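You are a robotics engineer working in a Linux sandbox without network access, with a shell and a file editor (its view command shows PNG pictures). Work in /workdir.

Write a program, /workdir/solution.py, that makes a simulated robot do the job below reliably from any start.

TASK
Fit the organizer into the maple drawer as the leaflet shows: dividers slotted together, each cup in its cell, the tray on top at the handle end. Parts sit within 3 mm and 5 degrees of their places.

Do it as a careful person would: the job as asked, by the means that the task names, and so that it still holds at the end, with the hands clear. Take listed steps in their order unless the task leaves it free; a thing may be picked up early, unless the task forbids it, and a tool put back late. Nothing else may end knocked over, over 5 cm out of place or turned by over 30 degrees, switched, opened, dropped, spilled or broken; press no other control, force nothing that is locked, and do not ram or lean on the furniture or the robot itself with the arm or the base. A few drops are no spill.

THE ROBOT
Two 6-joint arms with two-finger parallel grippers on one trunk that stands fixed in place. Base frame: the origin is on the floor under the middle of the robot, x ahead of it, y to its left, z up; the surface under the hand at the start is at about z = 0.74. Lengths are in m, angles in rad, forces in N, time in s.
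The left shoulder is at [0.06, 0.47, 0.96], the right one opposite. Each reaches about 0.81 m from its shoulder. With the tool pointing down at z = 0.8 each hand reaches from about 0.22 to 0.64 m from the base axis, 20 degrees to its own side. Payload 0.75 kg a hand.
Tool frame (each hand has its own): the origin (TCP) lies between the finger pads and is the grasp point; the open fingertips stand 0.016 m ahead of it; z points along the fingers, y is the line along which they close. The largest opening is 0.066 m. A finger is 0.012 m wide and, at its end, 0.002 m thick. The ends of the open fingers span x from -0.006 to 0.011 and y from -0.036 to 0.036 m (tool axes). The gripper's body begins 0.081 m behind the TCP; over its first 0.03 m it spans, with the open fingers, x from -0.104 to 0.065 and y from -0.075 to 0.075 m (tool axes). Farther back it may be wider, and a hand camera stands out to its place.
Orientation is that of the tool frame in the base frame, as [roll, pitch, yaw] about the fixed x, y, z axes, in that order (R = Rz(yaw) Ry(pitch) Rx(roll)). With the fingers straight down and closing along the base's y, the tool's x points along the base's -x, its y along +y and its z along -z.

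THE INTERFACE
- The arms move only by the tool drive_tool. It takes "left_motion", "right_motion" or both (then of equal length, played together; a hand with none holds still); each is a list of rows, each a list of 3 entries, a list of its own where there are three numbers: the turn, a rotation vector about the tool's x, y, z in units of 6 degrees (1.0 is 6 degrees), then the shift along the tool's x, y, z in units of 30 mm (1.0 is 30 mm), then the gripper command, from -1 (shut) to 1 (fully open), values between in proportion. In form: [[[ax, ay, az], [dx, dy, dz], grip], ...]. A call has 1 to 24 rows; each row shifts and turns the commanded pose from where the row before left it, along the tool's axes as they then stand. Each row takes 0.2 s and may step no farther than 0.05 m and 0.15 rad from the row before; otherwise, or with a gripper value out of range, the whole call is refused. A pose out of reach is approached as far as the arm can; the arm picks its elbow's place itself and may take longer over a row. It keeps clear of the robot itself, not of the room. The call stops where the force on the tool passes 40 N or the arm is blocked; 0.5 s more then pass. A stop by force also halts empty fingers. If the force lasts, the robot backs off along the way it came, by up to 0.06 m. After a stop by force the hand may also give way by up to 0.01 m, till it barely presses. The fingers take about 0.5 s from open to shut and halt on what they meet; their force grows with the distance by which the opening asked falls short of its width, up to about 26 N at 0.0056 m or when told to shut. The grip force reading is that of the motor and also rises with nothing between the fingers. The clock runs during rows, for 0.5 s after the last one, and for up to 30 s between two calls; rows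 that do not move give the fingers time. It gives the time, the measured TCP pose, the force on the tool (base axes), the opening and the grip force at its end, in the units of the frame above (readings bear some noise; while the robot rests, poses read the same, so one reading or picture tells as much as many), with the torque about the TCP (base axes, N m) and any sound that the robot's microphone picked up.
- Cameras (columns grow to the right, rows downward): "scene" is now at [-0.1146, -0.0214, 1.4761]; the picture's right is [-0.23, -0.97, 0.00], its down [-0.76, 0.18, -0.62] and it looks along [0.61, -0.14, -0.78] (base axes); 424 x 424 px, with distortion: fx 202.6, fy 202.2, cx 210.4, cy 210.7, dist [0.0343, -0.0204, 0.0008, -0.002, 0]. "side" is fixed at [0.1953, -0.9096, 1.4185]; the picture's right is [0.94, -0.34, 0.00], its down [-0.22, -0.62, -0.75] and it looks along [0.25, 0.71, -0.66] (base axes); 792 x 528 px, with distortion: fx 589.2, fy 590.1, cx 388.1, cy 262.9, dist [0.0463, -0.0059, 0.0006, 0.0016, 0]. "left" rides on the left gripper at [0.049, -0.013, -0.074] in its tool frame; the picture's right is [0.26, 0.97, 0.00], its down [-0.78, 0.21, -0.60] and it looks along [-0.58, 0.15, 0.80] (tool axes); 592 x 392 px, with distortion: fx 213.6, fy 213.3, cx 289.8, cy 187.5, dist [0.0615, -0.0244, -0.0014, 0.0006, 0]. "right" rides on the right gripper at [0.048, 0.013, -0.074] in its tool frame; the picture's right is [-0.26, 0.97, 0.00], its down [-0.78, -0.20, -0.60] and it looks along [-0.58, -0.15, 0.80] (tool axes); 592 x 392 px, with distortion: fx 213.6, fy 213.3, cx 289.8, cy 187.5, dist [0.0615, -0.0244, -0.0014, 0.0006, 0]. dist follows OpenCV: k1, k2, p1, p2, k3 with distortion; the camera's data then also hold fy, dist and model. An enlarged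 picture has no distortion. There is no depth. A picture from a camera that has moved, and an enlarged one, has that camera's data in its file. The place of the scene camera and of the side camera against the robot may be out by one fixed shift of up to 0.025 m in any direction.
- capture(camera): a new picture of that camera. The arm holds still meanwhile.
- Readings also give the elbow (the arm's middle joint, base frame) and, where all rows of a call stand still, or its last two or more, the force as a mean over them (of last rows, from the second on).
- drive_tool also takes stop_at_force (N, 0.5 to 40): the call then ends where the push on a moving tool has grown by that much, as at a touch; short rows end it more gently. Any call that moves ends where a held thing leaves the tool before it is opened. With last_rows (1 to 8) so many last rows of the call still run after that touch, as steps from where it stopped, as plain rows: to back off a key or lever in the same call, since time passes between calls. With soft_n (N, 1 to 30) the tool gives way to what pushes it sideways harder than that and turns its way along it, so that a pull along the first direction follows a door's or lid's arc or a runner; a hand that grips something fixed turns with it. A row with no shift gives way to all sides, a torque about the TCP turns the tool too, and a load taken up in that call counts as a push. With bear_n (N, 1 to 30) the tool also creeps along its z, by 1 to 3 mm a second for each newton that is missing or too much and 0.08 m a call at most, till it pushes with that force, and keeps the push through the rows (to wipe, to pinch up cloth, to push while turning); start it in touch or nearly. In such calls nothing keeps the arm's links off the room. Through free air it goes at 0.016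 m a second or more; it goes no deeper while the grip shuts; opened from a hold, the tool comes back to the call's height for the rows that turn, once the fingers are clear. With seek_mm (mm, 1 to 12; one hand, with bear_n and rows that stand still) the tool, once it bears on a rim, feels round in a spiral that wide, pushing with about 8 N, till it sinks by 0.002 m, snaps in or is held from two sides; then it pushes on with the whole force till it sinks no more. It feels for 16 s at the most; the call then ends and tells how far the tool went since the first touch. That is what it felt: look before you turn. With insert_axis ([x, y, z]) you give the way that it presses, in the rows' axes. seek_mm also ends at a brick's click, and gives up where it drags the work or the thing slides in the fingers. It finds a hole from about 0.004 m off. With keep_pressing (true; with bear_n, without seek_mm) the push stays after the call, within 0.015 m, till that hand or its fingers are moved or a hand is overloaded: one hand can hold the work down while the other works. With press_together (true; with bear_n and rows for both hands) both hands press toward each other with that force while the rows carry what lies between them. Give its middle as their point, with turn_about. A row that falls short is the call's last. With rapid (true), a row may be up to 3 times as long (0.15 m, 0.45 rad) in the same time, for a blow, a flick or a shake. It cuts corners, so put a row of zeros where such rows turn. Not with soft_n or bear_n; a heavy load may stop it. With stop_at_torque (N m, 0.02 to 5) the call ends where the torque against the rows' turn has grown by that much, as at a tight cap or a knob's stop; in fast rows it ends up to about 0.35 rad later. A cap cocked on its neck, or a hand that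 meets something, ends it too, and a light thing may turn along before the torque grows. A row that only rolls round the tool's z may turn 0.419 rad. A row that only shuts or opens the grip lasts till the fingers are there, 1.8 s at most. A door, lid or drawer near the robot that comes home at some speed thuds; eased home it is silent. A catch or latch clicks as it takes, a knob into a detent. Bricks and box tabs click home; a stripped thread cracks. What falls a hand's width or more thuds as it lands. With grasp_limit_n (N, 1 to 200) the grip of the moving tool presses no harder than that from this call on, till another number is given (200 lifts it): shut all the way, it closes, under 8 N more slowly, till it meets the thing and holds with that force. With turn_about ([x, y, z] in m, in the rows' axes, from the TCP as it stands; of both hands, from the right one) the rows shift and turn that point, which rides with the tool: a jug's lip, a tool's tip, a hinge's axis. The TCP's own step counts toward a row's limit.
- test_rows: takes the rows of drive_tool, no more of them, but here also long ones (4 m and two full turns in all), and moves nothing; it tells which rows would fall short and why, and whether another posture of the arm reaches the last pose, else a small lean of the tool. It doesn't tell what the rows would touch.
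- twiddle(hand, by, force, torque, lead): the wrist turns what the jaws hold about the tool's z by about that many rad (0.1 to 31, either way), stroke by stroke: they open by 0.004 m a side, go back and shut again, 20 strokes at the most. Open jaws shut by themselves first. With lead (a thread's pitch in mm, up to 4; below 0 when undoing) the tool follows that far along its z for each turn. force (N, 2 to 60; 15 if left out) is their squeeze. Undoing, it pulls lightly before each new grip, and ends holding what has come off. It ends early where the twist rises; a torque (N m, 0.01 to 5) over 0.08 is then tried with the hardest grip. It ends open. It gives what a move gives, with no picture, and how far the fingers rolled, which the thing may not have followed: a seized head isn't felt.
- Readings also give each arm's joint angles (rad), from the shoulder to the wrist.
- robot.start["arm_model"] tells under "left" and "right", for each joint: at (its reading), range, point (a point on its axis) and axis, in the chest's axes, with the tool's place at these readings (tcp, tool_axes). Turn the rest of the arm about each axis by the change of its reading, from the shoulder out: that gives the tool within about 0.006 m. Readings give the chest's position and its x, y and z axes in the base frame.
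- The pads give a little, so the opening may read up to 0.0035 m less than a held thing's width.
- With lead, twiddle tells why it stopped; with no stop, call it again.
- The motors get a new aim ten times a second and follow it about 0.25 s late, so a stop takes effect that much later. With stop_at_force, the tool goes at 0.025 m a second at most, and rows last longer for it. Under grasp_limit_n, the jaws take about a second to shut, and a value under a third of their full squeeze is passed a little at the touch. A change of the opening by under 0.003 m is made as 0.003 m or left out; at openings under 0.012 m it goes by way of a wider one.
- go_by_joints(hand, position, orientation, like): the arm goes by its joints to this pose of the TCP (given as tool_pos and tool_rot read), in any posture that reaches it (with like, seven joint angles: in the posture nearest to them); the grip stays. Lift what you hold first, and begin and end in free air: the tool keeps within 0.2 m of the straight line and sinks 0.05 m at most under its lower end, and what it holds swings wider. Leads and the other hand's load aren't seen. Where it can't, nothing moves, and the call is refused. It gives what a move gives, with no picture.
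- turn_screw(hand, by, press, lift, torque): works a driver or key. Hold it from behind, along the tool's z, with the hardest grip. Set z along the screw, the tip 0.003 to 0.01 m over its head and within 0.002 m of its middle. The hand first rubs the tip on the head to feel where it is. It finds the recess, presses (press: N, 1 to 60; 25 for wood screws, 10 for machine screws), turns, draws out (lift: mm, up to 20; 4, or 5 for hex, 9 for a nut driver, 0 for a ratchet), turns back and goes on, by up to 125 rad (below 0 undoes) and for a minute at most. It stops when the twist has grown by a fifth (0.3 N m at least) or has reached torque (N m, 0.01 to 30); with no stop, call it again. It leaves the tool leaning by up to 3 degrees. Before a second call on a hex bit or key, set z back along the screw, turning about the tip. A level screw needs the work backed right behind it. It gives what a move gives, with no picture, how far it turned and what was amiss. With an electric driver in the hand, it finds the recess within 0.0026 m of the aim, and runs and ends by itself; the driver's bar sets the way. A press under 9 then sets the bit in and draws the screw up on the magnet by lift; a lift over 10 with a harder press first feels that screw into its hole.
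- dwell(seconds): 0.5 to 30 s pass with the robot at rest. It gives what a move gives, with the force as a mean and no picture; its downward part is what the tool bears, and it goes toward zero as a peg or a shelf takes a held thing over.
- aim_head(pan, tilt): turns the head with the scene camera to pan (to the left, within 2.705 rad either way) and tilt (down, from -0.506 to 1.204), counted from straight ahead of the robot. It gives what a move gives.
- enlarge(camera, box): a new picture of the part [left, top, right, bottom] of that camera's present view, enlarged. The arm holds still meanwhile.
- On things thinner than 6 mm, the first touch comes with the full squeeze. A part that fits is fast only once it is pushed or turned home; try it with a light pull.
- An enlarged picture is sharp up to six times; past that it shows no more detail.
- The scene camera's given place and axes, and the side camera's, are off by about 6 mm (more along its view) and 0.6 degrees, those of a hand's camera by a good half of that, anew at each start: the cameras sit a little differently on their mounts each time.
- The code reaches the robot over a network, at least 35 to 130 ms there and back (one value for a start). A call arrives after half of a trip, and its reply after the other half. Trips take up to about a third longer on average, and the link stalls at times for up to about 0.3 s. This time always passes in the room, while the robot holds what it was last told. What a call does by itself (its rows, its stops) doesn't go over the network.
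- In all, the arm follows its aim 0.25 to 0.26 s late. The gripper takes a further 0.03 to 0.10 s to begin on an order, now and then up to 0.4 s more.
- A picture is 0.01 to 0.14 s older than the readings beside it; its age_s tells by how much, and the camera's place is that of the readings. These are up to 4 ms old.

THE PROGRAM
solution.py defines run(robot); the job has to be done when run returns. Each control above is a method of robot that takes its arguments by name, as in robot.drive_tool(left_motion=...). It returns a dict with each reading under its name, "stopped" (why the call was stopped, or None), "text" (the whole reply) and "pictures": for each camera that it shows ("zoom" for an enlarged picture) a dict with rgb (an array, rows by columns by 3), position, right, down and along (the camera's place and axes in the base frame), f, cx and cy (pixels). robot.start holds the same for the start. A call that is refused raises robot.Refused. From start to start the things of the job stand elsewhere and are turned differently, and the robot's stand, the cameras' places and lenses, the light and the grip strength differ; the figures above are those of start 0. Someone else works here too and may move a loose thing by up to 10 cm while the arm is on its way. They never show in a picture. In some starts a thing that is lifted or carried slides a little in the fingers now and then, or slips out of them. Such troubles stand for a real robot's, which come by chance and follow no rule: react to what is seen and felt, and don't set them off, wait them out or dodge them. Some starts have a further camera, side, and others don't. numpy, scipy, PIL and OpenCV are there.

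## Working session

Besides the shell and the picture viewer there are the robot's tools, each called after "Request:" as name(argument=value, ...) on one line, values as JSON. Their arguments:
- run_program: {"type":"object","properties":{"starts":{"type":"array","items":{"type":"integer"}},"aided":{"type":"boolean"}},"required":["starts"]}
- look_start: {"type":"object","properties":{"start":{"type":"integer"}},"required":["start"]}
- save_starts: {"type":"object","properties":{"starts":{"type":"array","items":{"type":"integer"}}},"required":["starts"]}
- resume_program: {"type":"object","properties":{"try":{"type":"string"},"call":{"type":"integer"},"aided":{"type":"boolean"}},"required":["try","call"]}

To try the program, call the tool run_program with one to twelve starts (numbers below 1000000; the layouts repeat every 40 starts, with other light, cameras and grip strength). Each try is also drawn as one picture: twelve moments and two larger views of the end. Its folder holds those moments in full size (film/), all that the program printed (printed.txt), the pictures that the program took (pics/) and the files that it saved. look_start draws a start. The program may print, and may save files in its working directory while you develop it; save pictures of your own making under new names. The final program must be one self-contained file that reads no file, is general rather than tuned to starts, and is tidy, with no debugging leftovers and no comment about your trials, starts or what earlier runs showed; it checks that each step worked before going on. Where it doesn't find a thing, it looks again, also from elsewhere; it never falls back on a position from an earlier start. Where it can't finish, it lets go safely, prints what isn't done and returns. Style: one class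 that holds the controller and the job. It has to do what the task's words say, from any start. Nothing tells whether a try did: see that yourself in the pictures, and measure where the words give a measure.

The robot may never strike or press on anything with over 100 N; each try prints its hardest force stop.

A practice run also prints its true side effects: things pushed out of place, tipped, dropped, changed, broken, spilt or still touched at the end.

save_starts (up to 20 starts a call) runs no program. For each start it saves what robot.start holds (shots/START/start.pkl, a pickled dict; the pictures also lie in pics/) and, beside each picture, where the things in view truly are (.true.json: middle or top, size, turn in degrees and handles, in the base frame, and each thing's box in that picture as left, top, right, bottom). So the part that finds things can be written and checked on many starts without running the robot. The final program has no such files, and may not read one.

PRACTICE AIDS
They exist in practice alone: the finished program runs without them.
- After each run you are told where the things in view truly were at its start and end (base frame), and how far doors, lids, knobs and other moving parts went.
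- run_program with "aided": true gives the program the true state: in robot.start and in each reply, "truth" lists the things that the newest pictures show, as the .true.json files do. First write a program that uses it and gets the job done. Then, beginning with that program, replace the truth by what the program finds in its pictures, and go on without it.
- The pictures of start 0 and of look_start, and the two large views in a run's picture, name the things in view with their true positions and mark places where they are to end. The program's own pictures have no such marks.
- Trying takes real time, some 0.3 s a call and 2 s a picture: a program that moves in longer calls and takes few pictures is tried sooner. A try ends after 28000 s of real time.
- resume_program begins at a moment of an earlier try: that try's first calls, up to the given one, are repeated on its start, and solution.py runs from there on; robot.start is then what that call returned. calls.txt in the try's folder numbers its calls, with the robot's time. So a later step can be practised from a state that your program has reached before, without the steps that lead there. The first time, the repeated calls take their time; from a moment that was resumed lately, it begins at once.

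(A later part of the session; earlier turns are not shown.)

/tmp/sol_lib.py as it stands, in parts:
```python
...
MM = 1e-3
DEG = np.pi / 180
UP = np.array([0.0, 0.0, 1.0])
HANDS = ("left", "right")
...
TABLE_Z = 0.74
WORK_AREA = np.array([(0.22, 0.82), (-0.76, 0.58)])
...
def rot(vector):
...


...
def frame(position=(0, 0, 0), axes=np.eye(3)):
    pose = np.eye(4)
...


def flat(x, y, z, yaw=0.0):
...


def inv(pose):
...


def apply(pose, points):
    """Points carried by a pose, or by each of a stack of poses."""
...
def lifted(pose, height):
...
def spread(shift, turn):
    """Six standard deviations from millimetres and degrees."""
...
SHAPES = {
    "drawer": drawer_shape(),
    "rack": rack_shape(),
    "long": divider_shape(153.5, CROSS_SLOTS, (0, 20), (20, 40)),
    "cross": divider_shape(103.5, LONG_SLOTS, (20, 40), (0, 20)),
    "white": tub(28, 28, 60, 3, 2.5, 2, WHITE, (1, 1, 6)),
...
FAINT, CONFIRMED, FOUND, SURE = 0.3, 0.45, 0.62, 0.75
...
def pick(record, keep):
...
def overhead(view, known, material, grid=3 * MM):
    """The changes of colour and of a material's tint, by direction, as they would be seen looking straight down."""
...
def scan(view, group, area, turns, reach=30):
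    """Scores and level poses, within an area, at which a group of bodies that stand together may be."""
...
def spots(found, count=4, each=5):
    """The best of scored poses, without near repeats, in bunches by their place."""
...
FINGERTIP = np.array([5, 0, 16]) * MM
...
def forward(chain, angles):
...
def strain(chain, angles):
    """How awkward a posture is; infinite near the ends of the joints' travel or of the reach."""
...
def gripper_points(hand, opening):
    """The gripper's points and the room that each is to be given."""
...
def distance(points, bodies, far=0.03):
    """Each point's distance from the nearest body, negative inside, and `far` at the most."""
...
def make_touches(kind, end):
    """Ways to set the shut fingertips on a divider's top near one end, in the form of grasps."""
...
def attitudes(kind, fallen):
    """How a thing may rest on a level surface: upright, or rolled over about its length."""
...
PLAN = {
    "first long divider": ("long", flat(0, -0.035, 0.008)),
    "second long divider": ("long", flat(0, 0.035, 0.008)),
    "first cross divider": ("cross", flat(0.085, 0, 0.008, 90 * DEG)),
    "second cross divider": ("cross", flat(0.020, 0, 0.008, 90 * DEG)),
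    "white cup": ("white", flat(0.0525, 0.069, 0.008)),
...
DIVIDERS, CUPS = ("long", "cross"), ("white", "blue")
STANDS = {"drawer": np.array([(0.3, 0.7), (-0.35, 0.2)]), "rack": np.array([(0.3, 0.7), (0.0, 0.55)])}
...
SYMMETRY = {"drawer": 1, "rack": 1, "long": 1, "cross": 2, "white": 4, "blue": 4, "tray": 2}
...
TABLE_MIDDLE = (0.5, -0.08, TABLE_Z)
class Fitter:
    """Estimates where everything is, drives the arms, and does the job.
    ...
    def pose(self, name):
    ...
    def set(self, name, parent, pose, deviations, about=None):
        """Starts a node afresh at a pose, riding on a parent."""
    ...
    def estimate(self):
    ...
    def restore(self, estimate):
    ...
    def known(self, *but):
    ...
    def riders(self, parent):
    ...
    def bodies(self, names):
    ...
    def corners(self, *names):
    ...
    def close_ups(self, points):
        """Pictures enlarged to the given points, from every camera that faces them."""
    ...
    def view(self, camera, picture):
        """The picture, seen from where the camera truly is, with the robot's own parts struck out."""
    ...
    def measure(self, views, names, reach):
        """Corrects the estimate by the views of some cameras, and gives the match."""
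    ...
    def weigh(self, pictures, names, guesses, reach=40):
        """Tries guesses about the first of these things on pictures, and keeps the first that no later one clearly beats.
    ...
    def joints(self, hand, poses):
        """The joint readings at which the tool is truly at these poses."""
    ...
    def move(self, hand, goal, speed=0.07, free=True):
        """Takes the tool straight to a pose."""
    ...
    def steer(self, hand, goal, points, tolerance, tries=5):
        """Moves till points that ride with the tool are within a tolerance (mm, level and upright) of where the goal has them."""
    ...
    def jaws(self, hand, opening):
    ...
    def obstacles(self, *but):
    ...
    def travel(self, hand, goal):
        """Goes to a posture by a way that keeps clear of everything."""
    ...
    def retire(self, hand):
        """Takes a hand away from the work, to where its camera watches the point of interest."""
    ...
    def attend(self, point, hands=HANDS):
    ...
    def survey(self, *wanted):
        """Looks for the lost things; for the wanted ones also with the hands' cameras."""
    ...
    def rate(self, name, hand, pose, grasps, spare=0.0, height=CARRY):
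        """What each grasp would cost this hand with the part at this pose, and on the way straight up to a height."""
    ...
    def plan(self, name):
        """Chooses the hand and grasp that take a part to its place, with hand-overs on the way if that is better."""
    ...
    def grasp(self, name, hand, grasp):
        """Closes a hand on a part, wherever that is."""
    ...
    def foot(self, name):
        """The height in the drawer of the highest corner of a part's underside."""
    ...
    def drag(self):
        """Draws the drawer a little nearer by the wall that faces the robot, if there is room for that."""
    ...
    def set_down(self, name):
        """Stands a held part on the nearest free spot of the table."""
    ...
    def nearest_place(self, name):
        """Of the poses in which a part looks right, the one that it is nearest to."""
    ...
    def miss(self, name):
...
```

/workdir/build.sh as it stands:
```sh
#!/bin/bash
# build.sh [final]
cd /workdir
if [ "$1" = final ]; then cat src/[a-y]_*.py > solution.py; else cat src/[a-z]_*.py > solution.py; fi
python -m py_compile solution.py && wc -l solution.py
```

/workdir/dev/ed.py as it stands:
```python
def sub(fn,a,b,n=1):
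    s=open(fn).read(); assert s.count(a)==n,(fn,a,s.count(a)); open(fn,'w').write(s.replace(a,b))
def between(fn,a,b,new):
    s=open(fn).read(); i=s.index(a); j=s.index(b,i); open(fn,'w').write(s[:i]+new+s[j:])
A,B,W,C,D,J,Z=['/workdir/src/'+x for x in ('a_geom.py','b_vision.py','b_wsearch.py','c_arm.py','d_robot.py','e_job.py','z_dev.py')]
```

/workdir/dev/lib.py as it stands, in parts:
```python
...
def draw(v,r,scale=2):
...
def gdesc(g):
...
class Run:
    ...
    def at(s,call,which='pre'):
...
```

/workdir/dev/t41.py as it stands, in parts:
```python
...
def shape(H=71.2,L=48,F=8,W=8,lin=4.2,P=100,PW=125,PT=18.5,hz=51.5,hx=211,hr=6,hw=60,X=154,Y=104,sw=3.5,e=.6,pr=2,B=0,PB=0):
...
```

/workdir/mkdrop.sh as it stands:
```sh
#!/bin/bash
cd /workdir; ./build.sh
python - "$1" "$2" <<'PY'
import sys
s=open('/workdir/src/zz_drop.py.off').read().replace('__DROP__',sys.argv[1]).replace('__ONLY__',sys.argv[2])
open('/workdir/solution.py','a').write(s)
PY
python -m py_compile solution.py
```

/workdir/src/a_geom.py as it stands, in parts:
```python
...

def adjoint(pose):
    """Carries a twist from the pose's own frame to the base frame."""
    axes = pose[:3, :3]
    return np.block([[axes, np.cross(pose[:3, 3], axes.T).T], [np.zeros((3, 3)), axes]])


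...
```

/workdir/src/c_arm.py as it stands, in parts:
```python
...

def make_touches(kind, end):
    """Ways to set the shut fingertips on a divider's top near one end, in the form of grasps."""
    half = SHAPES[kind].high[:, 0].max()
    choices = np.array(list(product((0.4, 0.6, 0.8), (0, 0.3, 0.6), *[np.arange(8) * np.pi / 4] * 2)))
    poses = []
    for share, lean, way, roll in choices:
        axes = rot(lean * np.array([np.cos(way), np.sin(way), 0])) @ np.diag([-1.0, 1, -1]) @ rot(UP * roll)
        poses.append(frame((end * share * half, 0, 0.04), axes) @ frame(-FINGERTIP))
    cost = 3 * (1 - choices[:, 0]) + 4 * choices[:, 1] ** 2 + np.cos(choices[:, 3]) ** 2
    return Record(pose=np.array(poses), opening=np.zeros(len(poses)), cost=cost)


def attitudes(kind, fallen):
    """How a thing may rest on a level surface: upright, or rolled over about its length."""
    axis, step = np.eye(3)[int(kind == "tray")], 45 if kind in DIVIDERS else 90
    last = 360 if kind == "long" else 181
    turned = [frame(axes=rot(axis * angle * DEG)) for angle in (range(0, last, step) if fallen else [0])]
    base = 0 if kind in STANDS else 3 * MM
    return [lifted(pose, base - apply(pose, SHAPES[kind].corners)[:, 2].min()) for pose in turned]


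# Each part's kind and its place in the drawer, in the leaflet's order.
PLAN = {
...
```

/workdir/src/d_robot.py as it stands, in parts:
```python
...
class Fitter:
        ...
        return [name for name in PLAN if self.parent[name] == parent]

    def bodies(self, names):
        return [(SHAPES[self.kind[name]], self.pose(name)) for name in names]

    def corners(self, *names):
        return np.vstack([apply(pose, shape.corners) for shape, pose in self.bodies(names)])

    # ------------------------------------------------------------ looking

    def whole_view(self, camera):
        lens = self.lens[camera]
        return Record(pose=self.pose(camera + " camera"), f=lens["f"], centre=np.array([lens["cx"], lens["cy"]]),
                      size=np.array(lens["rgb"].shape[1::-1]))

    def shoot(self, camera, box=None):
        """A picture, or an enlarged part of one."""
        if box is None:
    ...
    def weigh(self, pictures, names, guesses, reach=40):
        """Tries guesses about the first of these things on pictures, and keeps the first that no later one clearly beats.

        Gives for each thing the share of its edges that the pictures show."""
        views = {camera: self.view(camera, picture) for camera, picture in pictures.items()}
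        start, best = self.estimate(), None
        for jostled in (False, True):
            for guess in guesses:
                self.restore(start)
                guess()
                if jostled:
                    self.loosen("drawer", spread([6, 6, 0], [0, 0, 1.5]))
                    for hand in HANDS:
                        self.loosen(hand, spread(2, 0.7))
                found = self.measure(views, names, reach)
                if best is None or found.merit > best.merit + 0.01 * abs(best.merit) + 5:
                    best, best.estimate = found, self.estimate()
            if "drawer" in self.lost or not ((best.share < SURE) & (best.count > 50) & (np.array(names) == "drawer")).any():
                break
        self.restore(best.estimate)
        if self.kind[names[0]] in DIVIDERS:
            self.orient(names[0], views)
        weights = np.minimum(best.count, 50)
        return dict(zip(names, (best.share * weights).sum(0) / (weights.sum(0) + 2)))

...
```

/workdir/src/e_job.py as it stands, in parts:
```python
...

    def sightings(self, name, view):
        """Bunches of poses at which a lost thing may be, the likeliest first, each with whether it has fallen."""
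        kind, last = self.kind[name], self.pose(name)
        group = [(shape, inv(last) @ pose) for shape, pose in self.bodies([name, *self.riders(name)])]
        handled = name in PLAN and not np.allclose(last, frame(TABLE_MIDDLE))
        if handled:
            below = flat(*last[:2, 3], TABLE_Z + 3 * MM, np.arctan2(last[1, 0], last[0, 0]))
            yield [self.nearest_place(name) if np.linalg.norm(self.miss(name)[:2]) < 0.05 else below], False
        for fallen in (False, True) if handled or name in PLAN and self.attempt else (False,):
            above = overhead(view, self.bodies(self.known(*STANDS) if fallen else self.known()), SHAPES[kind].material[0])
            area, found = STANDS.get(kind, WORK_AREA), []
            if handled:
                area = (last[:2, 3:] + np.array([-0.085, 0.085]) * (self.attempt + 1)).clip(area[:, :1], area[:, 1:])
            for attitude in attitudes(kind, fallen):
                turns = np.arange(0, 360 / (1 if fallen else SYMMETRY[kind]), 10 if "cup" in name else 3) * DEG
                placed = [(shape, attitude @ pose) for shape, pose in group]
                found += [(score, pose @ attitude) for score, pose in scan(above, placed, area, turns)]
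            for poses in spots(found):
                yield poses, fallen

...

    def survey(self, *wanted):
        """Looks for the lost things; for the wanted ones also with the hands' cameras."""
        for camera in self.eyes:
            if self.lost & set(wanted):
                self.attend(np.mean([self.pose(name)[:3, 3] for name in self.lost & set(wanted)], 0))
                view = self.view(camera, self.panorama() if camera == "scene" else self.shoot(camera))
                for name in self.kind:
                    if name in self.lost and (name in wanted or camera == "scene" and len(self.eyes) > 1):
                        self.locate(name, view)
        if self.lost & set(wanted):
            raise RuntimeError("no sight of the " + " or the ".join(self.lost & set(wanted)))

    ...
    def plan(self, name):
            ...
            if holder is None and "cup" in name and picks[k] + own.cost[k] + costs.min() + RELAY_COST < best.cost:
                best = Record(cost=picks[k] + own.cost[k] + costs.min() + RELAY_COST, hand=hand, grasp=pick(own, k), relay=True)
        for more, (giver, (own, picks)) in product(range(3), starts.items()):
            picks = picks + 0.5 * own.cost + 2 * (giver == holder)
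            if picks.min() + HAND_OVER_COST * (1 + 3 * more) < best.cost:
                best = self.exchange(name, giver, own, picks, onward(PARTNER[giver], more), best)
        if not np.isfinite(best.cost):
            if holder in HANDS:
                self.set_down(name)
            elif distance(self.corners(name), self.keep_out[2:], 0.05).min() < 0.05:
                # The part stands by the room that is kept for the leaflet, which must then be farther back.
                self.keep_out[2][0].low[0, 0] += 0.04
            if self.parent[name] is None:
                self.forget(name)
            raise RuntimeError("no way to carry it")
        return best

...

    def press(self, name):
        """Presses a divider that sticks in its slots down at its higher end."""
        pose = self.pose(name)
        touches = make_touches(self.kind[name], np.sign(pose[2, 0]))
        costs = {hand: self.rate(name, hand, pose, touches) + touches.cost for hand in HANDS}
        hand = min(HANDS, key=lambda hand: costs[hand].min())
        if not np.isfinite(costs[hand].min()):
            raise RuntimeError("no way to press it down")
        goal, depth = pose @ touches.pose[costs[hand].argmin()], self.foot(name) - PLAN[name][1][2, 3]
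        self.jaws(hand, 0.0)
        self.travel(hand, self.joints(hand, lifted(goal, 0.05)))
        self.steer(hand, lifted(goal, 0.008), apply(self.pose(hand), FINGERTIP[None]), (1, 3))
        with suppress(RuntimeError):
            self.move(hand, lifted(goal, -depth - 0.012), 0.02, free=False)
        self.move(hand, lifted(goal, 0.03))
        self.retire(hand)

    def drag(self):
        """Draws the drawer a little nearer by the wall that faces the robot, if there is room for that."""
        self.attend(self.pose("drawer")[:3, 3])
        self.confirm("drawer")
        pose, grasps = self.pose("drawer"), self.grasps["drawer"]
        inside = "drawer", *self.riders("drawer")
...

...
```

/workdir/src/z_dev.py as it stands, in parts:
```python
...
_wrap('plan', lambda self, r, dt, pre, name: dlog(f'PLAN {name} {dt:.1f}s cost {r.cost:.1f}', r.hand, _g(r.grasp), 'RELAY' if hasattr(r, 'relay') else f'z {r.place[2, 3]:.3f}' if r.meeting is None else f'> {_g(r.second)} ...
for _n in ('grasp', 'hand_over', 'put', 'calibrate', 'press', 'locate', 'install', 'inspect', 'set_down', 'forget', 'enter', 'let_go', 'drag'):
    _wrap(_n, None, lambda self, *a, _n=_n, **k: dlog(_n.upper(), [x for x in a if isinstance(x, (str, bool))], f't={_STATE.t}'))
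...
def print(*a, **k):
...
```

```bash
cd /workdir; cat > /tmp/e.py <<'EOF'
import sys; sys.path.insert(0,'/workdir/dev')
from ed import *
between(C,'def attitudes(kind, fallen):','# Each part\'s kind','''def attitudes(kind, fallen):
    """How a thing may rest on a level surface: upright, or rolled over about its length."""
    rolls = (0, 45, -45, 90, -90) if kind in DIVIDERS else (0, 90, -90, 180)
    turned = [frame(axes=rot(np.eye(3)[int(kind == "tray")] * roll * DEG)) for roll in (rolls if fallen else [0])]
    base = 0 if kind in STANDS else 3 * MM
    return [lifted(pose, base - apply(pose, SHAPES[kind].corners)[:, 2].min()) for pose in turned]


''')
between(J,'    def sightings(self, name, view):','    def survey(self','''    def rest(self, name, pose, way):
        """The lowest pose, on a line up from this one, at which a part is in nothing else."""
        poses = np.array([frame(rise * way / way[2]) @ pose for rise in np.arange(0, 0.11, 0.002)])
        return poses[np.argmin(self.overlap(name, poses) > MM)]

    def sightings(self, name, view):
        """Bunches of poses at which a lost thing may be, the likeliest first, each with whether it has fallen."""
        kind, last = self.kind[name], self.pose(name)
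        group = [(shape, inv(last) @ pose) for shape, pose in self.bodies([name, *self.riders(name)])]
        handled = name in PLAN and not np.allclose(last, frame(TABLE_MIDDLE))
        if handled:
            if np.linalg.norm(self.miss(name)[:2]) < 0.05:
                yield [self.nearest_place(name)], False
            below, across = flat(*last[:2, 3], TABLE_Z, np.arctan2(last[1, 0], last[0, 0])), np.eye(3)[int(name != "tray")]
            landings = product(attitudes(kind, True), (0, -0.015, 0.015, -0.03, 0.03))
            yield [self.rest(name, below @ frame(across * aside) @ attitude, UP) for attitude, aside in landings], True
        for fallen in (False, True) if handled or name in PLAN and self.attempt else (False,):
            above = overhead(view, self.bodies(self.known(*STANDS) if fallen else self.known()), SHAPES[kind].material[0])
            area, found = STANDS.get(kind, WORK_AREA), []
            if handled:
                area = (last[:2, 3:] + np.array([-0.085, 0.085]) * (self.attempt + 1)).clip(area[:, :1], area[:, 1:])
            for attitude in attitudes(kind, fallen):
                turns = np.arange(0, 360 / (1 if fallen else SYMMETRY[kind]), 10 if kind in CUPS else 3) * DEG
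                placed = [(shape, attitude @ pose) for shape, pose in group]
                found += [(score, pose @ attitude) for score, pose in scan(above, placed, area, turns)]
            for poses in spots(found):
                yield [self.rest(name, pose, view.pose[:3, 3] - pose[:3, 3]) if fallen else pose for pose in poses], fallen

    def locate(self, name, view):
        """Searches a view for a lost thing, and takes the likeliest places under a closer look with every camera."""
        names, best = [name, *self.riders(name)], (FOUND, None)
        for poses, fallen in self.sightings(name, view):
            self.attend(poses[0][:3, 3])
            before, middle = self.estimate(), frame(SHAPES[self.kind[name]].corners.mean(0))
            doubt = spread([25, 25, 0.3], [0.05, 0.05, 3]) if name in STANDS else spread(8, 9) if fallen else spread(5, 6)
            guesses = [partial(self.set, name, None, pose, doubt, pose @ middle) for pose in poses]
            points = np.vstack([apply(pose @ inv(self.pose(name)), self.corners(*names)) for pose in poses])
            share = self.weigh(self.close_ups(points), names, guesses, 30 if fallen else 14)[name]
            if self.possible(name):
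                if share > (FOUND if name in STANDS else SURE):
                    self.lost.remove(name)
                    return
                best = max(best, (share, self.pose(name)), key=lambda entry: entry[0])
            self.restore(before)
        if best[1] is not None:
            self.set(name, None, best[1], spread(3, 3))
            self.lost.remove(name)

''')
sub(D,'''    # ------------------------------------------------------------ looking
''','''    def overlap(self, name, poses):
        """How deep a thing would reach into the table or into the other things, at one pose or at each of several."""
        points = apply(poses, SHAPES[self.kind[name]].points[::3])
        return -distance(points, self.keep_out[:1] + self.bodies(self.known(name)), MM).min(-1)

    def possible(self, name):
        return name not in self.lost or self.overlap(name, self.pose(name)) < 3.5 * MM

    # ------------------------------------------------------------ looking
''')
sub(D,'''                found = self.measure(views, names, reach)
''','''                found = self.measure(views, names, reach)
                found.merit -= 200 * (not self.possible(names[0]))
''')
EOF
python /tmp/e.py; cat > dev/t47.py <<'EOF'
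# the landing hypotheses on the first recorded pictures after a drop
from lib import *
for arg in sys.argv[1:]:
    run,call=arg.split(':'); R=Run(run); f,pics,names=R.at(int(call)); n=names[0]
    f.close_ups=lambda p:pics; f.attend=lambda *a:None; log=[]
    def m(v,nn,r,f=f):
        x=Fitter.measure(f,v,nn,r); log.append((x,v,f.pose(n),f.overlap(n,f.pose(n)))); return x
    f.measure=m
    s0=f.sightings
    f.sightings=lambda *a:[next(s0(*a))]
    t0=time.time(); f.locate(n,None)
    best=[l for l in log if hasattr(l[0],'estimate')][-1]
    P=f.pose(n)
    print(arg,f'{time.time()-t0:.0f}s',n in f.lost,np.round(f.corners(n).mean(0),3),'up',np.round(P[:3,2],2),'share',np.round(best[0].share.T,2),'ov',round(best[3]*1e3,1),[round(l[0].merit) for l in log])
    ims=[]
    for k,(c,v) in enumerate(best[1].items()):
        sel=best[0].edges.pair==k; ims.append(draw(v,Record(edges=pick(best[0].edges,sel),good=best[0].good[sel]),1))
    H=max(i.shape[0] for i in ims); cv2.imwrite(f'/workdir/v/r{call}.jpg',np.hstack([cv2.copyMakeBorder(i,0,H-i.shape[0],0,0,0) for i in ims]))
    if n not in f.lost:
        f.set_down=lambda n:None
        try:
            p=f.plan(n); print('   plan',round(p.cost,1),p.hand,gdesc(p.grasp),np.round(p.grasp.pose[:3,2],2),gdesc(p.second) if hasattr(p,'second') else '')
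        except RuntimeError as e: print('  ',e)
EOF
cd dev; python t47.py 021_start160:285 021_start162:87 021_start165:86 021_start165:287 021_start171:93 021_start171:314 021_start160:86 020_start121:97 020_start123:170
```

```text
021_start160:285 12s False [0.485 0.157 0.777] up [-0.22  0.64  0.73] share [[0.86 0.97 0.91]] ov 0.9 [-189, 4, 13, -224, -31, -27, -40, -8, -30, -10, 107, 106, 106, -37, 36, -46, -44, -34, -52, 20, -21, -35, -48, -17, -1]
   no way to carry it
021_start162:87 13s False [0.529 0.346 0.765] up [0.   0.01 1.  ] share [[0.69 0.75 0.87]] ov 1.2 [83, -16, 86, -30, 89, -10, 45, -186, -187, 16, -198, -191, -5, -182, -12, 52, 52, -21, 44, 13, -33, -175, -34, 49, -45]
   plan 4.9 left (-50,0 l15 w6) [ 0.26  0.   -0.97] (30,0 l-25 w6)
021_start165:86 12s False [0.422 0.35  0.78 ] up [-0.  0.  1.] share [[0.87 0.7  0.9 ]] ov 0.1 [105, 104, 105, 110, 85, 7, 4, 62, -227, 62, -6, 108, 10, -9, -17, -1, -30, -11, -29, -1, -178, 20, -12, 13, -11]
   plan 1.1 left (30,0 l-25 w6) [-0.42  0.   -0.91] 
021_start165:287 13s False [0.431 0.257 0.78 ] up [0. 0. 1.] share [[0.92 0.69 0.93]] ov -0.6 [101, 101, 100, 9, 102, 20, -229, -9, -39, -158, 40, -185, 34, -175, -182, -15, -20, -218, -45, -230, -12, -18, 10, -19, -3]
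   plan 0.1 left (-10,0 l0 w6) [ 0.  0. -1.] 
021_start171:93 12s False [0.522 0.268 0.78 ] up [0. 0. 1.] share [[0.89 0.7  0.83]] ov -0.2 [108, 109, 109, 109, 33, -26, -24, -24, -30, 21, 25, 23, 25, -37, 19, -215, -35, 12, -26, 19, 3, -206, 3, -11, -22]
   plan 4.8 left (-50,0 l15 w6) [ 0.26  0.   -0.97] (30,0 l-25 w6)
021_start171:314 11s False [0.516 0.186 0.781] up [0. 0. 1.] share [[0.84 0.94 0.97]] ov -0.6 [112, 112, 111, -5, 72, -220, 3, -18, -214, -12, -12, -26, -12, -18, -15, -27, -17, -221, -31, -14, 14, -218, -7, -212, -12]
   plan 4.9 left (-90,0 l0 w6) [ 0.  0. -1.] (50,0 l-20 w6)
021_start160:86 13s False [0.469 0.199 0.781] up [ 0. -0.  1.] share [[0.74 0.95 0.88]] ov -0.4 [131, 131, 132, 132, 131, 20, -25, 24, -42, 72, -2, 3, 2, 4, -167, -27, -234, 3, -22, -196, 4, -234, -5, 17, 6]
   plan 5.3 left (-80,0 l30 w6) [ 0.5   0.   -0.87] (10,0 l-5 w6)
020_start121:97 13s False [0.437 0.173 0.768] up [0. 0. 1.] share [[0.89 0.88 0.93]] ov -0.5 [138, 142, 141, 142, 108, 41, -197, 138, 21, 140, 19, 25, 42, 138, -9, 8, 17, -230, -6, 34, -6, -3, 10, 12, -31]
   plan 5.1 left (-80,0 l30 w6) [ 0.5   0.   -0.87] (10,0 l-5 w6)
020_start123:170 12s False [0.513 0.294 0.766] up [0.01 0.   1.  ] share [[0.88 0.85 0.77]] ov 1.0 [110, 111, 116, 107, -37, 115, -1, 14, -40, 14, 117, 114, -40, 27, -32, -186, -15, -211, -23, -195, -223, -199, -16, 32, -221]
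   plan 4.8 left (-30,0 l30 w6) [ 0.5   0.   -0.87] (30,0 l-25 w6)
```

```bash
cd /workdir; cat > /tmp/e.py <<'EOF'
import sys; sys.path.insert(0,'/workdir/dev')
from ed import *
between(D,'    def overlap(self, name, poses):','    # ------------------------------------------------------------ looking','''    def overlap(self, name, poses):
        """How deep a thing would reach into the table or into the other things, at one pose or at each of several."""
        shape, skin = SHAPES[self.kind[name]], 2.5 * MM
        core = (shape.points - skin * shape.faces.sum(1))[::3]
        return skin - distance(apply(poses, core), self.keep_out[:1] + self.bodies(self.known(name)), skin).min(-1)

    def possible(self, name):
        return name not in self.lost or self.overlap(name, self.pose(name)) < 3.5 * MM

''')
EOF
python /tmp/e.py; cd dev; python t47.py 021_start160:285 021_start162:87 021_start165:86 020_start121:97 020_start123:170; python - <<'EOF'
import cv2,numpy as np
ims=[cv2.imread(f'/workdir/v/r{c}.jpg') for c in (285,87)]
W=max(i.shape[1] for i in ims)
im=np.vstack([cv2.copyMakeBorder(i,0,0,0,W-i.shape[1],0) for i in ims]); cv2.imwrite('/tmp/v.png',im); print(im.shape)
EOF
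```

```text
021_start160:285 10s False [0.485 0.157 0.777] up [-0.22  0.64  0.73] share [[0.87 0.97 0.91]] ov 1.5 [-185, -32, -165, -26, -31, -27, -41, -8, -29, -10, 106, 106, 106, -32, 36, -46, -44, -34, -52, 20, -21, -35, -48, -17, -1]
   no way to carry it
021_start162:87 12s False [0.523 0.291 0.764] up [-0.07 -1.   -0.03] share [[0.78 0.54 0.72]] ov 0.6 [-111, -19, -109, -41, -111, 15, 59, -191, -218, 16, -198, -224, -5, 30, -212, 52, 52, -221, 44, -195, -33, -175, -34, 49, -45]
   plan 8.4 left (-120,-1 l-54 w40) [ 0.17 -0.98  0.  ] (10,0 l-20 w6)
021_start165:86 13s False [0.422 0.35  0.78 ] up [-0.  0.  1.] share [[0.85 0.68 0.89]] ov 0.1 [107, 105, 107, 43, -123, -189, 4, 69, -212, 61, 2, 106, -205, -22, 5, -1, -30, -211, -50, -201, -178, 20, -2, 13, -220]
   plan 1.1 left (30,0 l-25 w6) [-0.42  0.   -0.91] 
020_start121:97 18s False [0.437 0.173 0.768] up [ 0. -0.  1.] share [[0.89 0.91 0.93]] ov 0.0 [141, 139, 141, 140, -98, 41, 44, 110, 23, 135, 18, -195, -158, 139, -12, -192, -183, -230, -12, -166, -206, -3, -190, 12, -31]
   plan 5.1 left (-80,0 l30 w6) [ 0.5   0.   -0.87] (10,0 l-5 w6)
020_start123:170 16s False [0.513 0.294 0.766] up [0.01 0.01 1.  ] share [[0.87 0.86 0.76]] ov 1.2 [110, 109, 115, 113, -37, 12, 9, -139, -42, -200, -194, 117, -190, 23, -32, -208, -15, -211, -23, -195, -185, -199, -16, 32, -221]
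   plan 4.8 left (-30,0 l30 w6) [ 0.5   0.   -0.87] (30,0 l-25 w6)
(848, 1608, 3)
```

View /tmp/v.png

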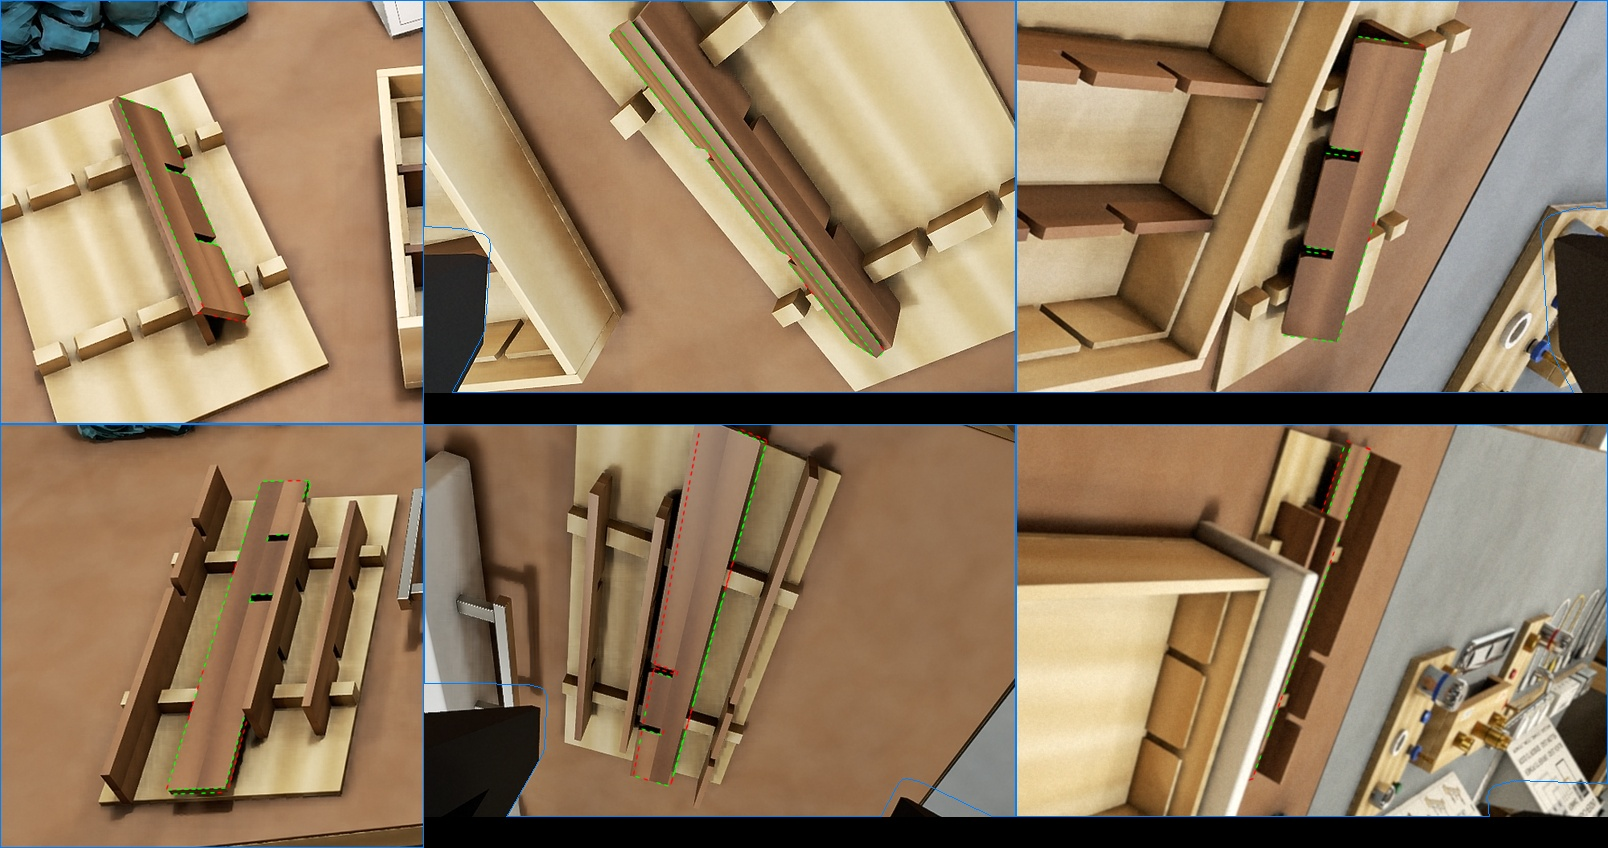

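```bash
cd /workdir/dev; cat > t48.py <<'EOF'
from lib import *
R=Run('021_start160'); f,pics,names=R.at(285); n=names[0]
f.close_ups=lambda p:pics; f.attend=lambda *a:None
s0=f.sightings
f.sightings=lambda *a:[next(s0(*a))]
f.locate(n,None); G=f.grasps['cross']; P=f.pose(n); print(P, f.pose('drawer'))
for h in HANDS:
    tools=P@G.pose
    st=strain(f.chain[h],f.joints(h,tools))
    gap=np.zeros(len(st)); who=[]
    for i in range(len(st)):
        pts,room=gripper_points(h,G.opening[i]); d=distance(apply(tools[i],pts),f.obstacles(n),.014)-room; gap[i]=d.min(); who.append(pts[d.argmin()])
    r=f.rate(n,h,P,G,0.005,0.04)
    print(h,'reachable',np.isfinite(st).sum(),'free',(gap>0).sum(),'both',(np.isfinite(st)&(gap>0)).sum())
    for i in np.argsort(-gap-np.where(np.isfinite(st),0,-1))[:6]: print('  ',gdesc(pick(G,i)),np.round(gap[i]*1e3,1),np.round(who[i]*1e3),np.round(st[i],1),np.round(r[i],1))
EOF
python t48.py
```

```text
[[ 0.944 -0.243 -0.224  0.49 ]
 [ 0.331  0.69   0.644  0.144]
 [-0.002 -0.682  0.732  0.763]
 [ 0.     0.     0.     1.   ]] [[ 0.002 -1.     0.     0.452]
 [ 1.     0.002 -0.    -0.15 ]
 [ 0.     0.     1.     0.74 ]
 [ 0.     0.     0.     1.   ]]
left reachable 265 free 28 both 0
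   (20,1 lnan w40) -1.6 [ 27. -57. -42.] 0.4 inf
   (90,0 l0 w6) -4.2 [11. 16. 10.] 0.3 2.0
   (80,0 l0 w6) -4.2 [11. 16. 10.] 0.3 2.0
   (70,0 l0 w6) -4.2 [11. 16. 10.] 0.4 2.0
   (70,0 l0 w6) -4.2 [ -2. -16.  10.] 0.9 inf
   (60,0 l0 w6) -4.2 [11. 16. 10.] 0.4 2.1
right reachable 10 free 28 both 0
   (-80,1 lnan w40) -10.4 [ 21. -62. -91.] 0.5 inf
   (-80,1 lnan w40) -10.5 [-21.  62. -91.] 0.9 inf
   (-60,1 lnan w40) -10.8 [-21. -77. -91.] 0.4 inf
   (-80,1 lnan w40) -11.0 [ 21. -62. -91.] 0.4 inf
   (-80,1 lnan w40) -11.1 [ 21. -62. -91.] 0.3 inf
   (-20,1 lnan w40) -11.3 [ -21.  -77. -104.] 0.6 inf/workdir/dev/lib.py:47: RuntimeWarning: invalid value encountered in arcsin
  return f'({p[0]:.0f},{p[1]:.0f} l{np.degrees(np.arcsin(T[0,2]+T[1,2])):.0f} w{g.width*1e3:.0f})'
```

```bash
cd /workdir; cat > /tmp/e.py <<'EOF'
import sys; sys.path.insert(0,'/workdir/dev')
from ed import *
between(C,'def make_touches(kind, end):','def attitudes(','''def make_touches(spots):
    """Ways to set the shut fingertips on one of some spots from above, the first spot best, in the form of grasps."""
    poses, costs = [], []
    for (k, spot), lean, way, roll in product(enumerate(spots), (0, 0.3, 0.6), *[np.arange(8) * np.pi / 4] * 2):
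        axes = rot(lean * np.array([np.cos(way), np.sin(way), 0])) @ np.diag([-1.0, 1, -1]) @ rot(UP * roll)
        poses.append(frame(spot, axes) @ frame(-FINGERTIP))
        costs.append(0.6 * k + 4 * lean ** 2 + np.cos(roll) ** 2)
    return Record(pose=np.array(poses), opening=np.zeros(len(poses)), cost=np.array(costs))


''')
between(J,'    def press(self, name):','    def drag(self):','''    def poke(self, name, spots, *pushes):
        """Sets the shut fingertips on a divider, at one of these spots in its frame, and pushes them on from there."""
        level = levelled(self.pose(name))
        touches = make_touches(apply(inv(level) @ self.pose(name), spots))
        costs = {hand: self.rate(name, hand, level, touches) + touches.cost for hand in HANDS}
        hand = min(HANDS, key=lambda hand: costs[hand].min())
        if not np.isfinite(costs[hand].min()):
            raise RuntimeError("no way to touch it")
        goal = level @ touches.pose[costs[hand].argmin()]
        self.jaws(hand, 0.0)
        self.travel(hand, self.joints(hand, lifted(goal, 0.06)))
        self.steer(hand, lifted(goal, 0.012), apply(self.pose(hand), FINGERTIP[None]), (1, 3))
        with suppress(RuntimeError):
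            for push in pushes:
                self.move(hand, frame(push) @ goal, 0.02, free=False)
        self.move(hand, lifted(self.pose(hand), 0.06))
        self.retire(hand)

    def press(self, name):
        """Presses a divider that sticks in its slots down at its higher end."""
        end = np.sign(self.pose(name)[2, 0]) * SHAPES[self.kind[name]].corners.max()
        depth = self.foot(name) - PLAN[name][1][2, 3]
        self.poke(name, [(share * end, 0, 0.04) for share in (0.8, 0.6, 0.4)], -(depth + 0.012) * UP)

    def shove(self, name):
        """Slides a fallen divider sideways, away from what it lies against."""
        points, others = apply(self.pose(name), SHAPES[self.kind[name]].points[::8]), self.bodies(self.known(name, "rack"))
        ways = np.outer([0.03, -0.03], levelled(self.pose(name))[:3, 1])
        way = ways[distance(points + ways[:, None], others).mean(1).argmax()]
        self.poke(name, [(0, 0, 0.02)], -0.004 * UP, way - (np.ptp(points[:, 2]) / 2 + 0.004) * UP)

''')
sub(A,'''def adjoint(pose):''','''def levelled(pose):
    return flat(*pose[:3, 3], np.arctan2(pose[1, 0], pose[0, 0]))


def adjoint(pose):''')
sub(J,'''            below, across = flat(*last[:2, 3], TABLE_Z, np.arctan2(last[1, 0], last[0, 0])), np.eye(3)[int(name != "tray")]''',
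'''            below, across = lifted(levelled(last), TABLE_Z - last[2, 3]), np.eye(3)[int(name != "tray")]''')
sub(J,'''                self.set_down(name)
            elif distance(''','''                self.set_down(name)
            elif self.kind[name] in DIVIDERS and abs(self.pose(name)[2, 2]) < 0.95:
                self.shove(name)
            elif distance(''')
sub(Z,"'let_go', 'drag')","'let_go', 'drag', 'shove')")
EOF
python /tmp/e.py; cd dev; sed -i 's/np.arcsin(T\[0,2\]+T\[1,2\])/np.arcsin(T[0,2])/' lib.py; cat >> t48.py <<'EOF'
f.follow=lambda h,q,free=True:(print('follow',h,len(q),np.round(apply(forward(f.chain[h],q[-1]+f.slack[h]),FINGERTIP),3)),f.angles.__setitem__(h,q[-1]))
f.jaws=lambda h,o:(f.opening.__setitem__(h,o),f.width.__setitem__(h,o))
try: f.plan(n)
except RuntimeError as e: print(e)
EOF
python t48.py | tail -12; cd ..; ./mkdrop.sh "{'first long divider': ((.04,.07),(0,.006),(.25,.4)), 'first cross divider': ((.04,.07),(0,.006),(.25,.4))}" "list(PLAN)[:3]"
```

```text
   (-60,1 l25 w40) -10.8 [-21. -77. -91.] 0.4 inf
   (-80,1 l20 w40) -11.0 [ 21. -62. -91.] 0.4 inf
   (-80,1 l15 w40) -11.1 [ 21. -62. -91.] 0.3 inf
   (-20,1 l30 w40) -11.3 [ -21.  -77. -104.] 0.6 inf
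follow left 16 [0.486 0.157 0.837]
follow left 5 [0.486 0.157 0.789]
follow left 5 [0.486 0.157 0.773]
follow left 10 [0.495 0.128 0.756]
follow left 6 [0.495 0.128 0.816]
follow left 6 [0.488 0.112 0.873]
follow left 18 [0.341 0.314 1.085]
no way to carry it
1758 solution.py
```

Request:
run_program(starts=[172,177,181,186], aided=true)

```text
start 172: the program ran to its end; ended at 690 s after 453 calls; force stops 0; side effects: none; picture: runs/022_start172/film.png
truly, at the start (base frame, m): maple drawer case middle [0.505, -0.061, 0.79], turned -86.0 degrees; long divider middle [0.524, 0.33, 0.766], turned 2.0 degrees; cross divider middle [0.527, 0.246, 0.766], turned 2.0 degrees; long divider middle [0.525, 0.288, 0.766], turned 2.0 degrees; cross divider middle [0.528, 0.204, 0.766], turned 2.0 degrees; blue organizer cup middle [0.527, -0.348, 0.776], turned -43.0 degrees; white organizer cup middle [0.4, -0.387, 0.776], turned -43.0 degrees; sliding top tray middle [0.498, -0.475, 0.757], turned -93.0 degrees; divider board middle [0.526, 0.267, 0.75], turned -88.0 degrees
truly, at the end (base frame, m): maple drawer case middle [0.505, -0.061, 0.79], turned -86.0 degrees; long divider middle [0.542, -0.086, 0.768], turned -86.0 degrees; cross divider middle [0.527, 0.246, 0.766], turned 2.0 degrees; long divider middle [0.472, -0.09, 0.768], turned -86.0 degrees; cross divider middle [0.535, 0.205, 0.763], turned 6.0 degrees; blue organizer cup middle [0.527, -0.348, 0.776], turned -43.0 degrees; white organizer cup middle [0.4, -0.387, 0.776], turned -43.0 degrees; sliding top tray middle [0.498, -0.475, 0.757], turned -93.0 degrees; cup board middle [0.501, -0.428, 0.743], turned -93.0 degrees; divider board middle [0.526, 0.267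, 0.75], turned -88.0 degrees
first long divider: it slipped out of the fingers
first cross divider: it slipped out of the fingers
first cross divider: no way to carry it
first cross divider: no way to carry it
first cross divider: no way to touch it
first cross divider: no way to touch it
first cross divider: no way to touch it
first cross divider: no way to touch it
first cross divider: no way to touch it
Not done: first cross divider
real 1354 cpu 209 calls 453 sim 682.9

start 177: the program ran to its end; ended at 1150 s after 678 calls; force stops 0; side effects: none; picture: runs/022_start177/film.png
truly, at the start (base frame, m): maple drawer case middle [0.555, -0.071, 0.79], turned -90.0 degrees; long divider middle [0.562, 0.347, 0.766], turned -8.0 degrees; cross divider middle [0.55, 0.264, 0.766], turned -8.0 degrees; long divider middle [0.556, 0.306, 0.766], turned -8.0 degrees; cross divider middle [0.544, 0.222, 0.766], turned -8.0 degrees; blue organizer cup middle [0.689, -0.309, 0.774], turned 176.0 degrees; white organizer cup middle [0.467, -0.327, 0.776], turned -94.0 degrees; sliding top tray middle [0.522, -0.479, 0.757], turned -103.0 degrees; divider board middle [0.553, 0.285, 0.75], turned -98.0 degrees; cup board middle [0.529, -0.407, 0.743], turned -88.0 degrees
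truly, at the end (base frame, m): maple drawer case middle [0.555, -0.07, 0.79], turned -90.0 degrees; long divider middle [0.59, -0.099, 0.768], turned -90.0 degrees; cross divider middle [0.552, 0.27, 0.766], turned -8.0 degrees; long divider middle [0.52, -0.097, 0.768], turned -90.0 degrees; cross divider middle [0.542, 0.169, 0.743], turned -8.0 degrees; blue organizer cup middle [0.689, -0.309, 0.774], turned 176.0 degrees; white organizer cup middle [0.467, -0.327, 0.776], turned -94.0 degrees; sliding top tray middle [0.522, -0.479, 0.757], turned -103.0 degrees; cup board middle [0.529, -0.407, 0.743], turned -88.0 degrees; divider board middle [0.554, 0.291, 0.75], turned -98.0 degrees
first long divider: it slipped out of the fingers
first long divider: the fingers didn't close on it
first cross divider: it slipped out of the fingers
first cross divider: no way to carry it
first cross divider: no way to carry it
first cross divider: no way to carry it
first cross divider: no way to carry it
first cross divider: no way to carry it
first cross divider: no way to carry it
first cross divider: no way to touch it
Not done: first cross divider
real 2166 cpu 381 calls 678 sim 1150.2

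start 181: the program ran to its end; ended at 1045 s after 661 calls; force stops 0; side effects: none; picture: runs/022_start181/film.png
truly, at the start (base frame, m): maple drawer case middle [0.576, -0.061, 0.79], turned -93.0 degrees; long divider middle [0.574, 0.352, 0.766], turned -3.0 degrees; cross divider middle [0.57, 0.268, 0.766], turned -3.0 degrees; long divider middle [0.572, 0.31, 0.766], turned -3.0 degrees; cross divider middle [0.568, 0.226, 0.766], turned -3.0 degrees; blue organizer cup middle [0.748, -0.35, 0.774], turned -105.0 degrees; white organizer cup middle [0.511, -0.33, 0.776], turned -102.0 degrees; sliding top tray middle [0.585, -0.465, 0.757], turned -101.0 degrees; divider board middle [0.571, 0.289, 0.75], turned -93.0 degrees; cup board middle [0.595, -0.419, 0.743], turned -101.0 degrees
truly, at the end (base frame, m): maple drawer case middle [0.576, -0.061, 0.79], turned -93.0 degrees; long divider middle [0.61, -0.089, 0.768], turned -92.0 degrees; cross divider middle [0.57, 0.268, 0.766], turned -3.0 degrees; long divider middle [0.54, -0.087, 0.768], turned -93.0 degrees; cross divider middle [0.565, 0.213, 0.763], turned 16.0 degrees; blue organizer cup middle [0.748, -0.35, 0.774], turned -105.0 degrees; white organizer cup middle [0.511, -0.33, 0.776], turned -102.0 degrees; sliding top tray middle [0.585, -0.465, 0.757], turned -101.0 degrees; divider board middle [0.571, 0.289, 0.75], turned -93.0 degrees; cup board middle [0.595, -0.419, 0.743], turned -101.0 degrees
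first long divider: it slipped out of the fingers
first cross divider: it slipped out of the fingers
first cross divider: no sight of the first cross divider
first cross divider: no way to carry it
first cross divider: no way to touch it
first cross divider: no way to touch it
first cross divider: no way to touch it
first cross divider: no way to touch it
first cross divider: no way to touch it
Not done: first cross divider
real 2029 cpu 359 calls 661 sim 1039.2

start 186: the program ran to its end; ended at 1362 s after 724 calls; force stops 0; side effects: none; picture: runs/022_start186/film.png
truly, at the start (base frame, m): maple drawer case middle [0.495, -0.117, 0.79], turned -93.0 degrees; long divider middle [0.481, 0.302, 0.766], turned 23.0 degrees; cross divider middle [0.514, 0.224, 0.766], turned 23.0 degrees; long divider middle [0.498, 0.263, 0.766], turned 23.0 degrees; cross divider middle [0.531, 0.186, 0.766], turned 23.0 degrees; blue organizer cup middle [0.632, -0.388, 0.776], turned -101.0 degrees; white organizer cup middle [0.398, -0.424, 0.776], turned -50.0 degrees; sliding top tray middle [0.555, -0.543, 0.757], turned 70.0 degrees; divider board middle [0.506, 0.244, 0.75], turned -67.0 degrees; cup board middle [0.523, -0.467, 0.743], turned -86.0 degrees; drawer leaflet middle [0.816, -0.211, 0.873], turned -96.0 degrees
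truly, at the end (base frame, m): maple drawer case middle [0.495, -0.117, 0.79], turned -93.0 degrees; long divider middle [0.529, -0.145, 0.768], turned -93.0 degrees; cross divider middle [0.512, 0.228, 0.766], turned 23.0 degrees; long divider middle [0.459, -0.142, 0.768], turned -93.0 degrees; cross divider middle [0.49, -0.229, 0.768], turned 177.0 degrees; blue organizer cup middle [0.632, -0.388, 0.776], turned -101.0 degrees; white organizer cup middle [0.398, -0.424, 0.776], turned -50.0 degrees; sliding top tray middle [0.555, -0.543, 0.757], turned 70.0 degrees; cup board middle [0.523, -0.467, 0.743], turned -86.0 degrees; divider board middle [0.504, 0.247, 0.75], turned -67.0 degrees
first long divider: it slipped out of the fingers
first long divider: no way to carry it
first long divider: the first long divider isn't where it was
first cross divider: it slipped out of the fingers
first cross divider: no way to carry it
first cross divider: the first cross divider is the other way round
Every part is in its place.
real 2682 cpu 526 calls 724 sim 1356.2
```

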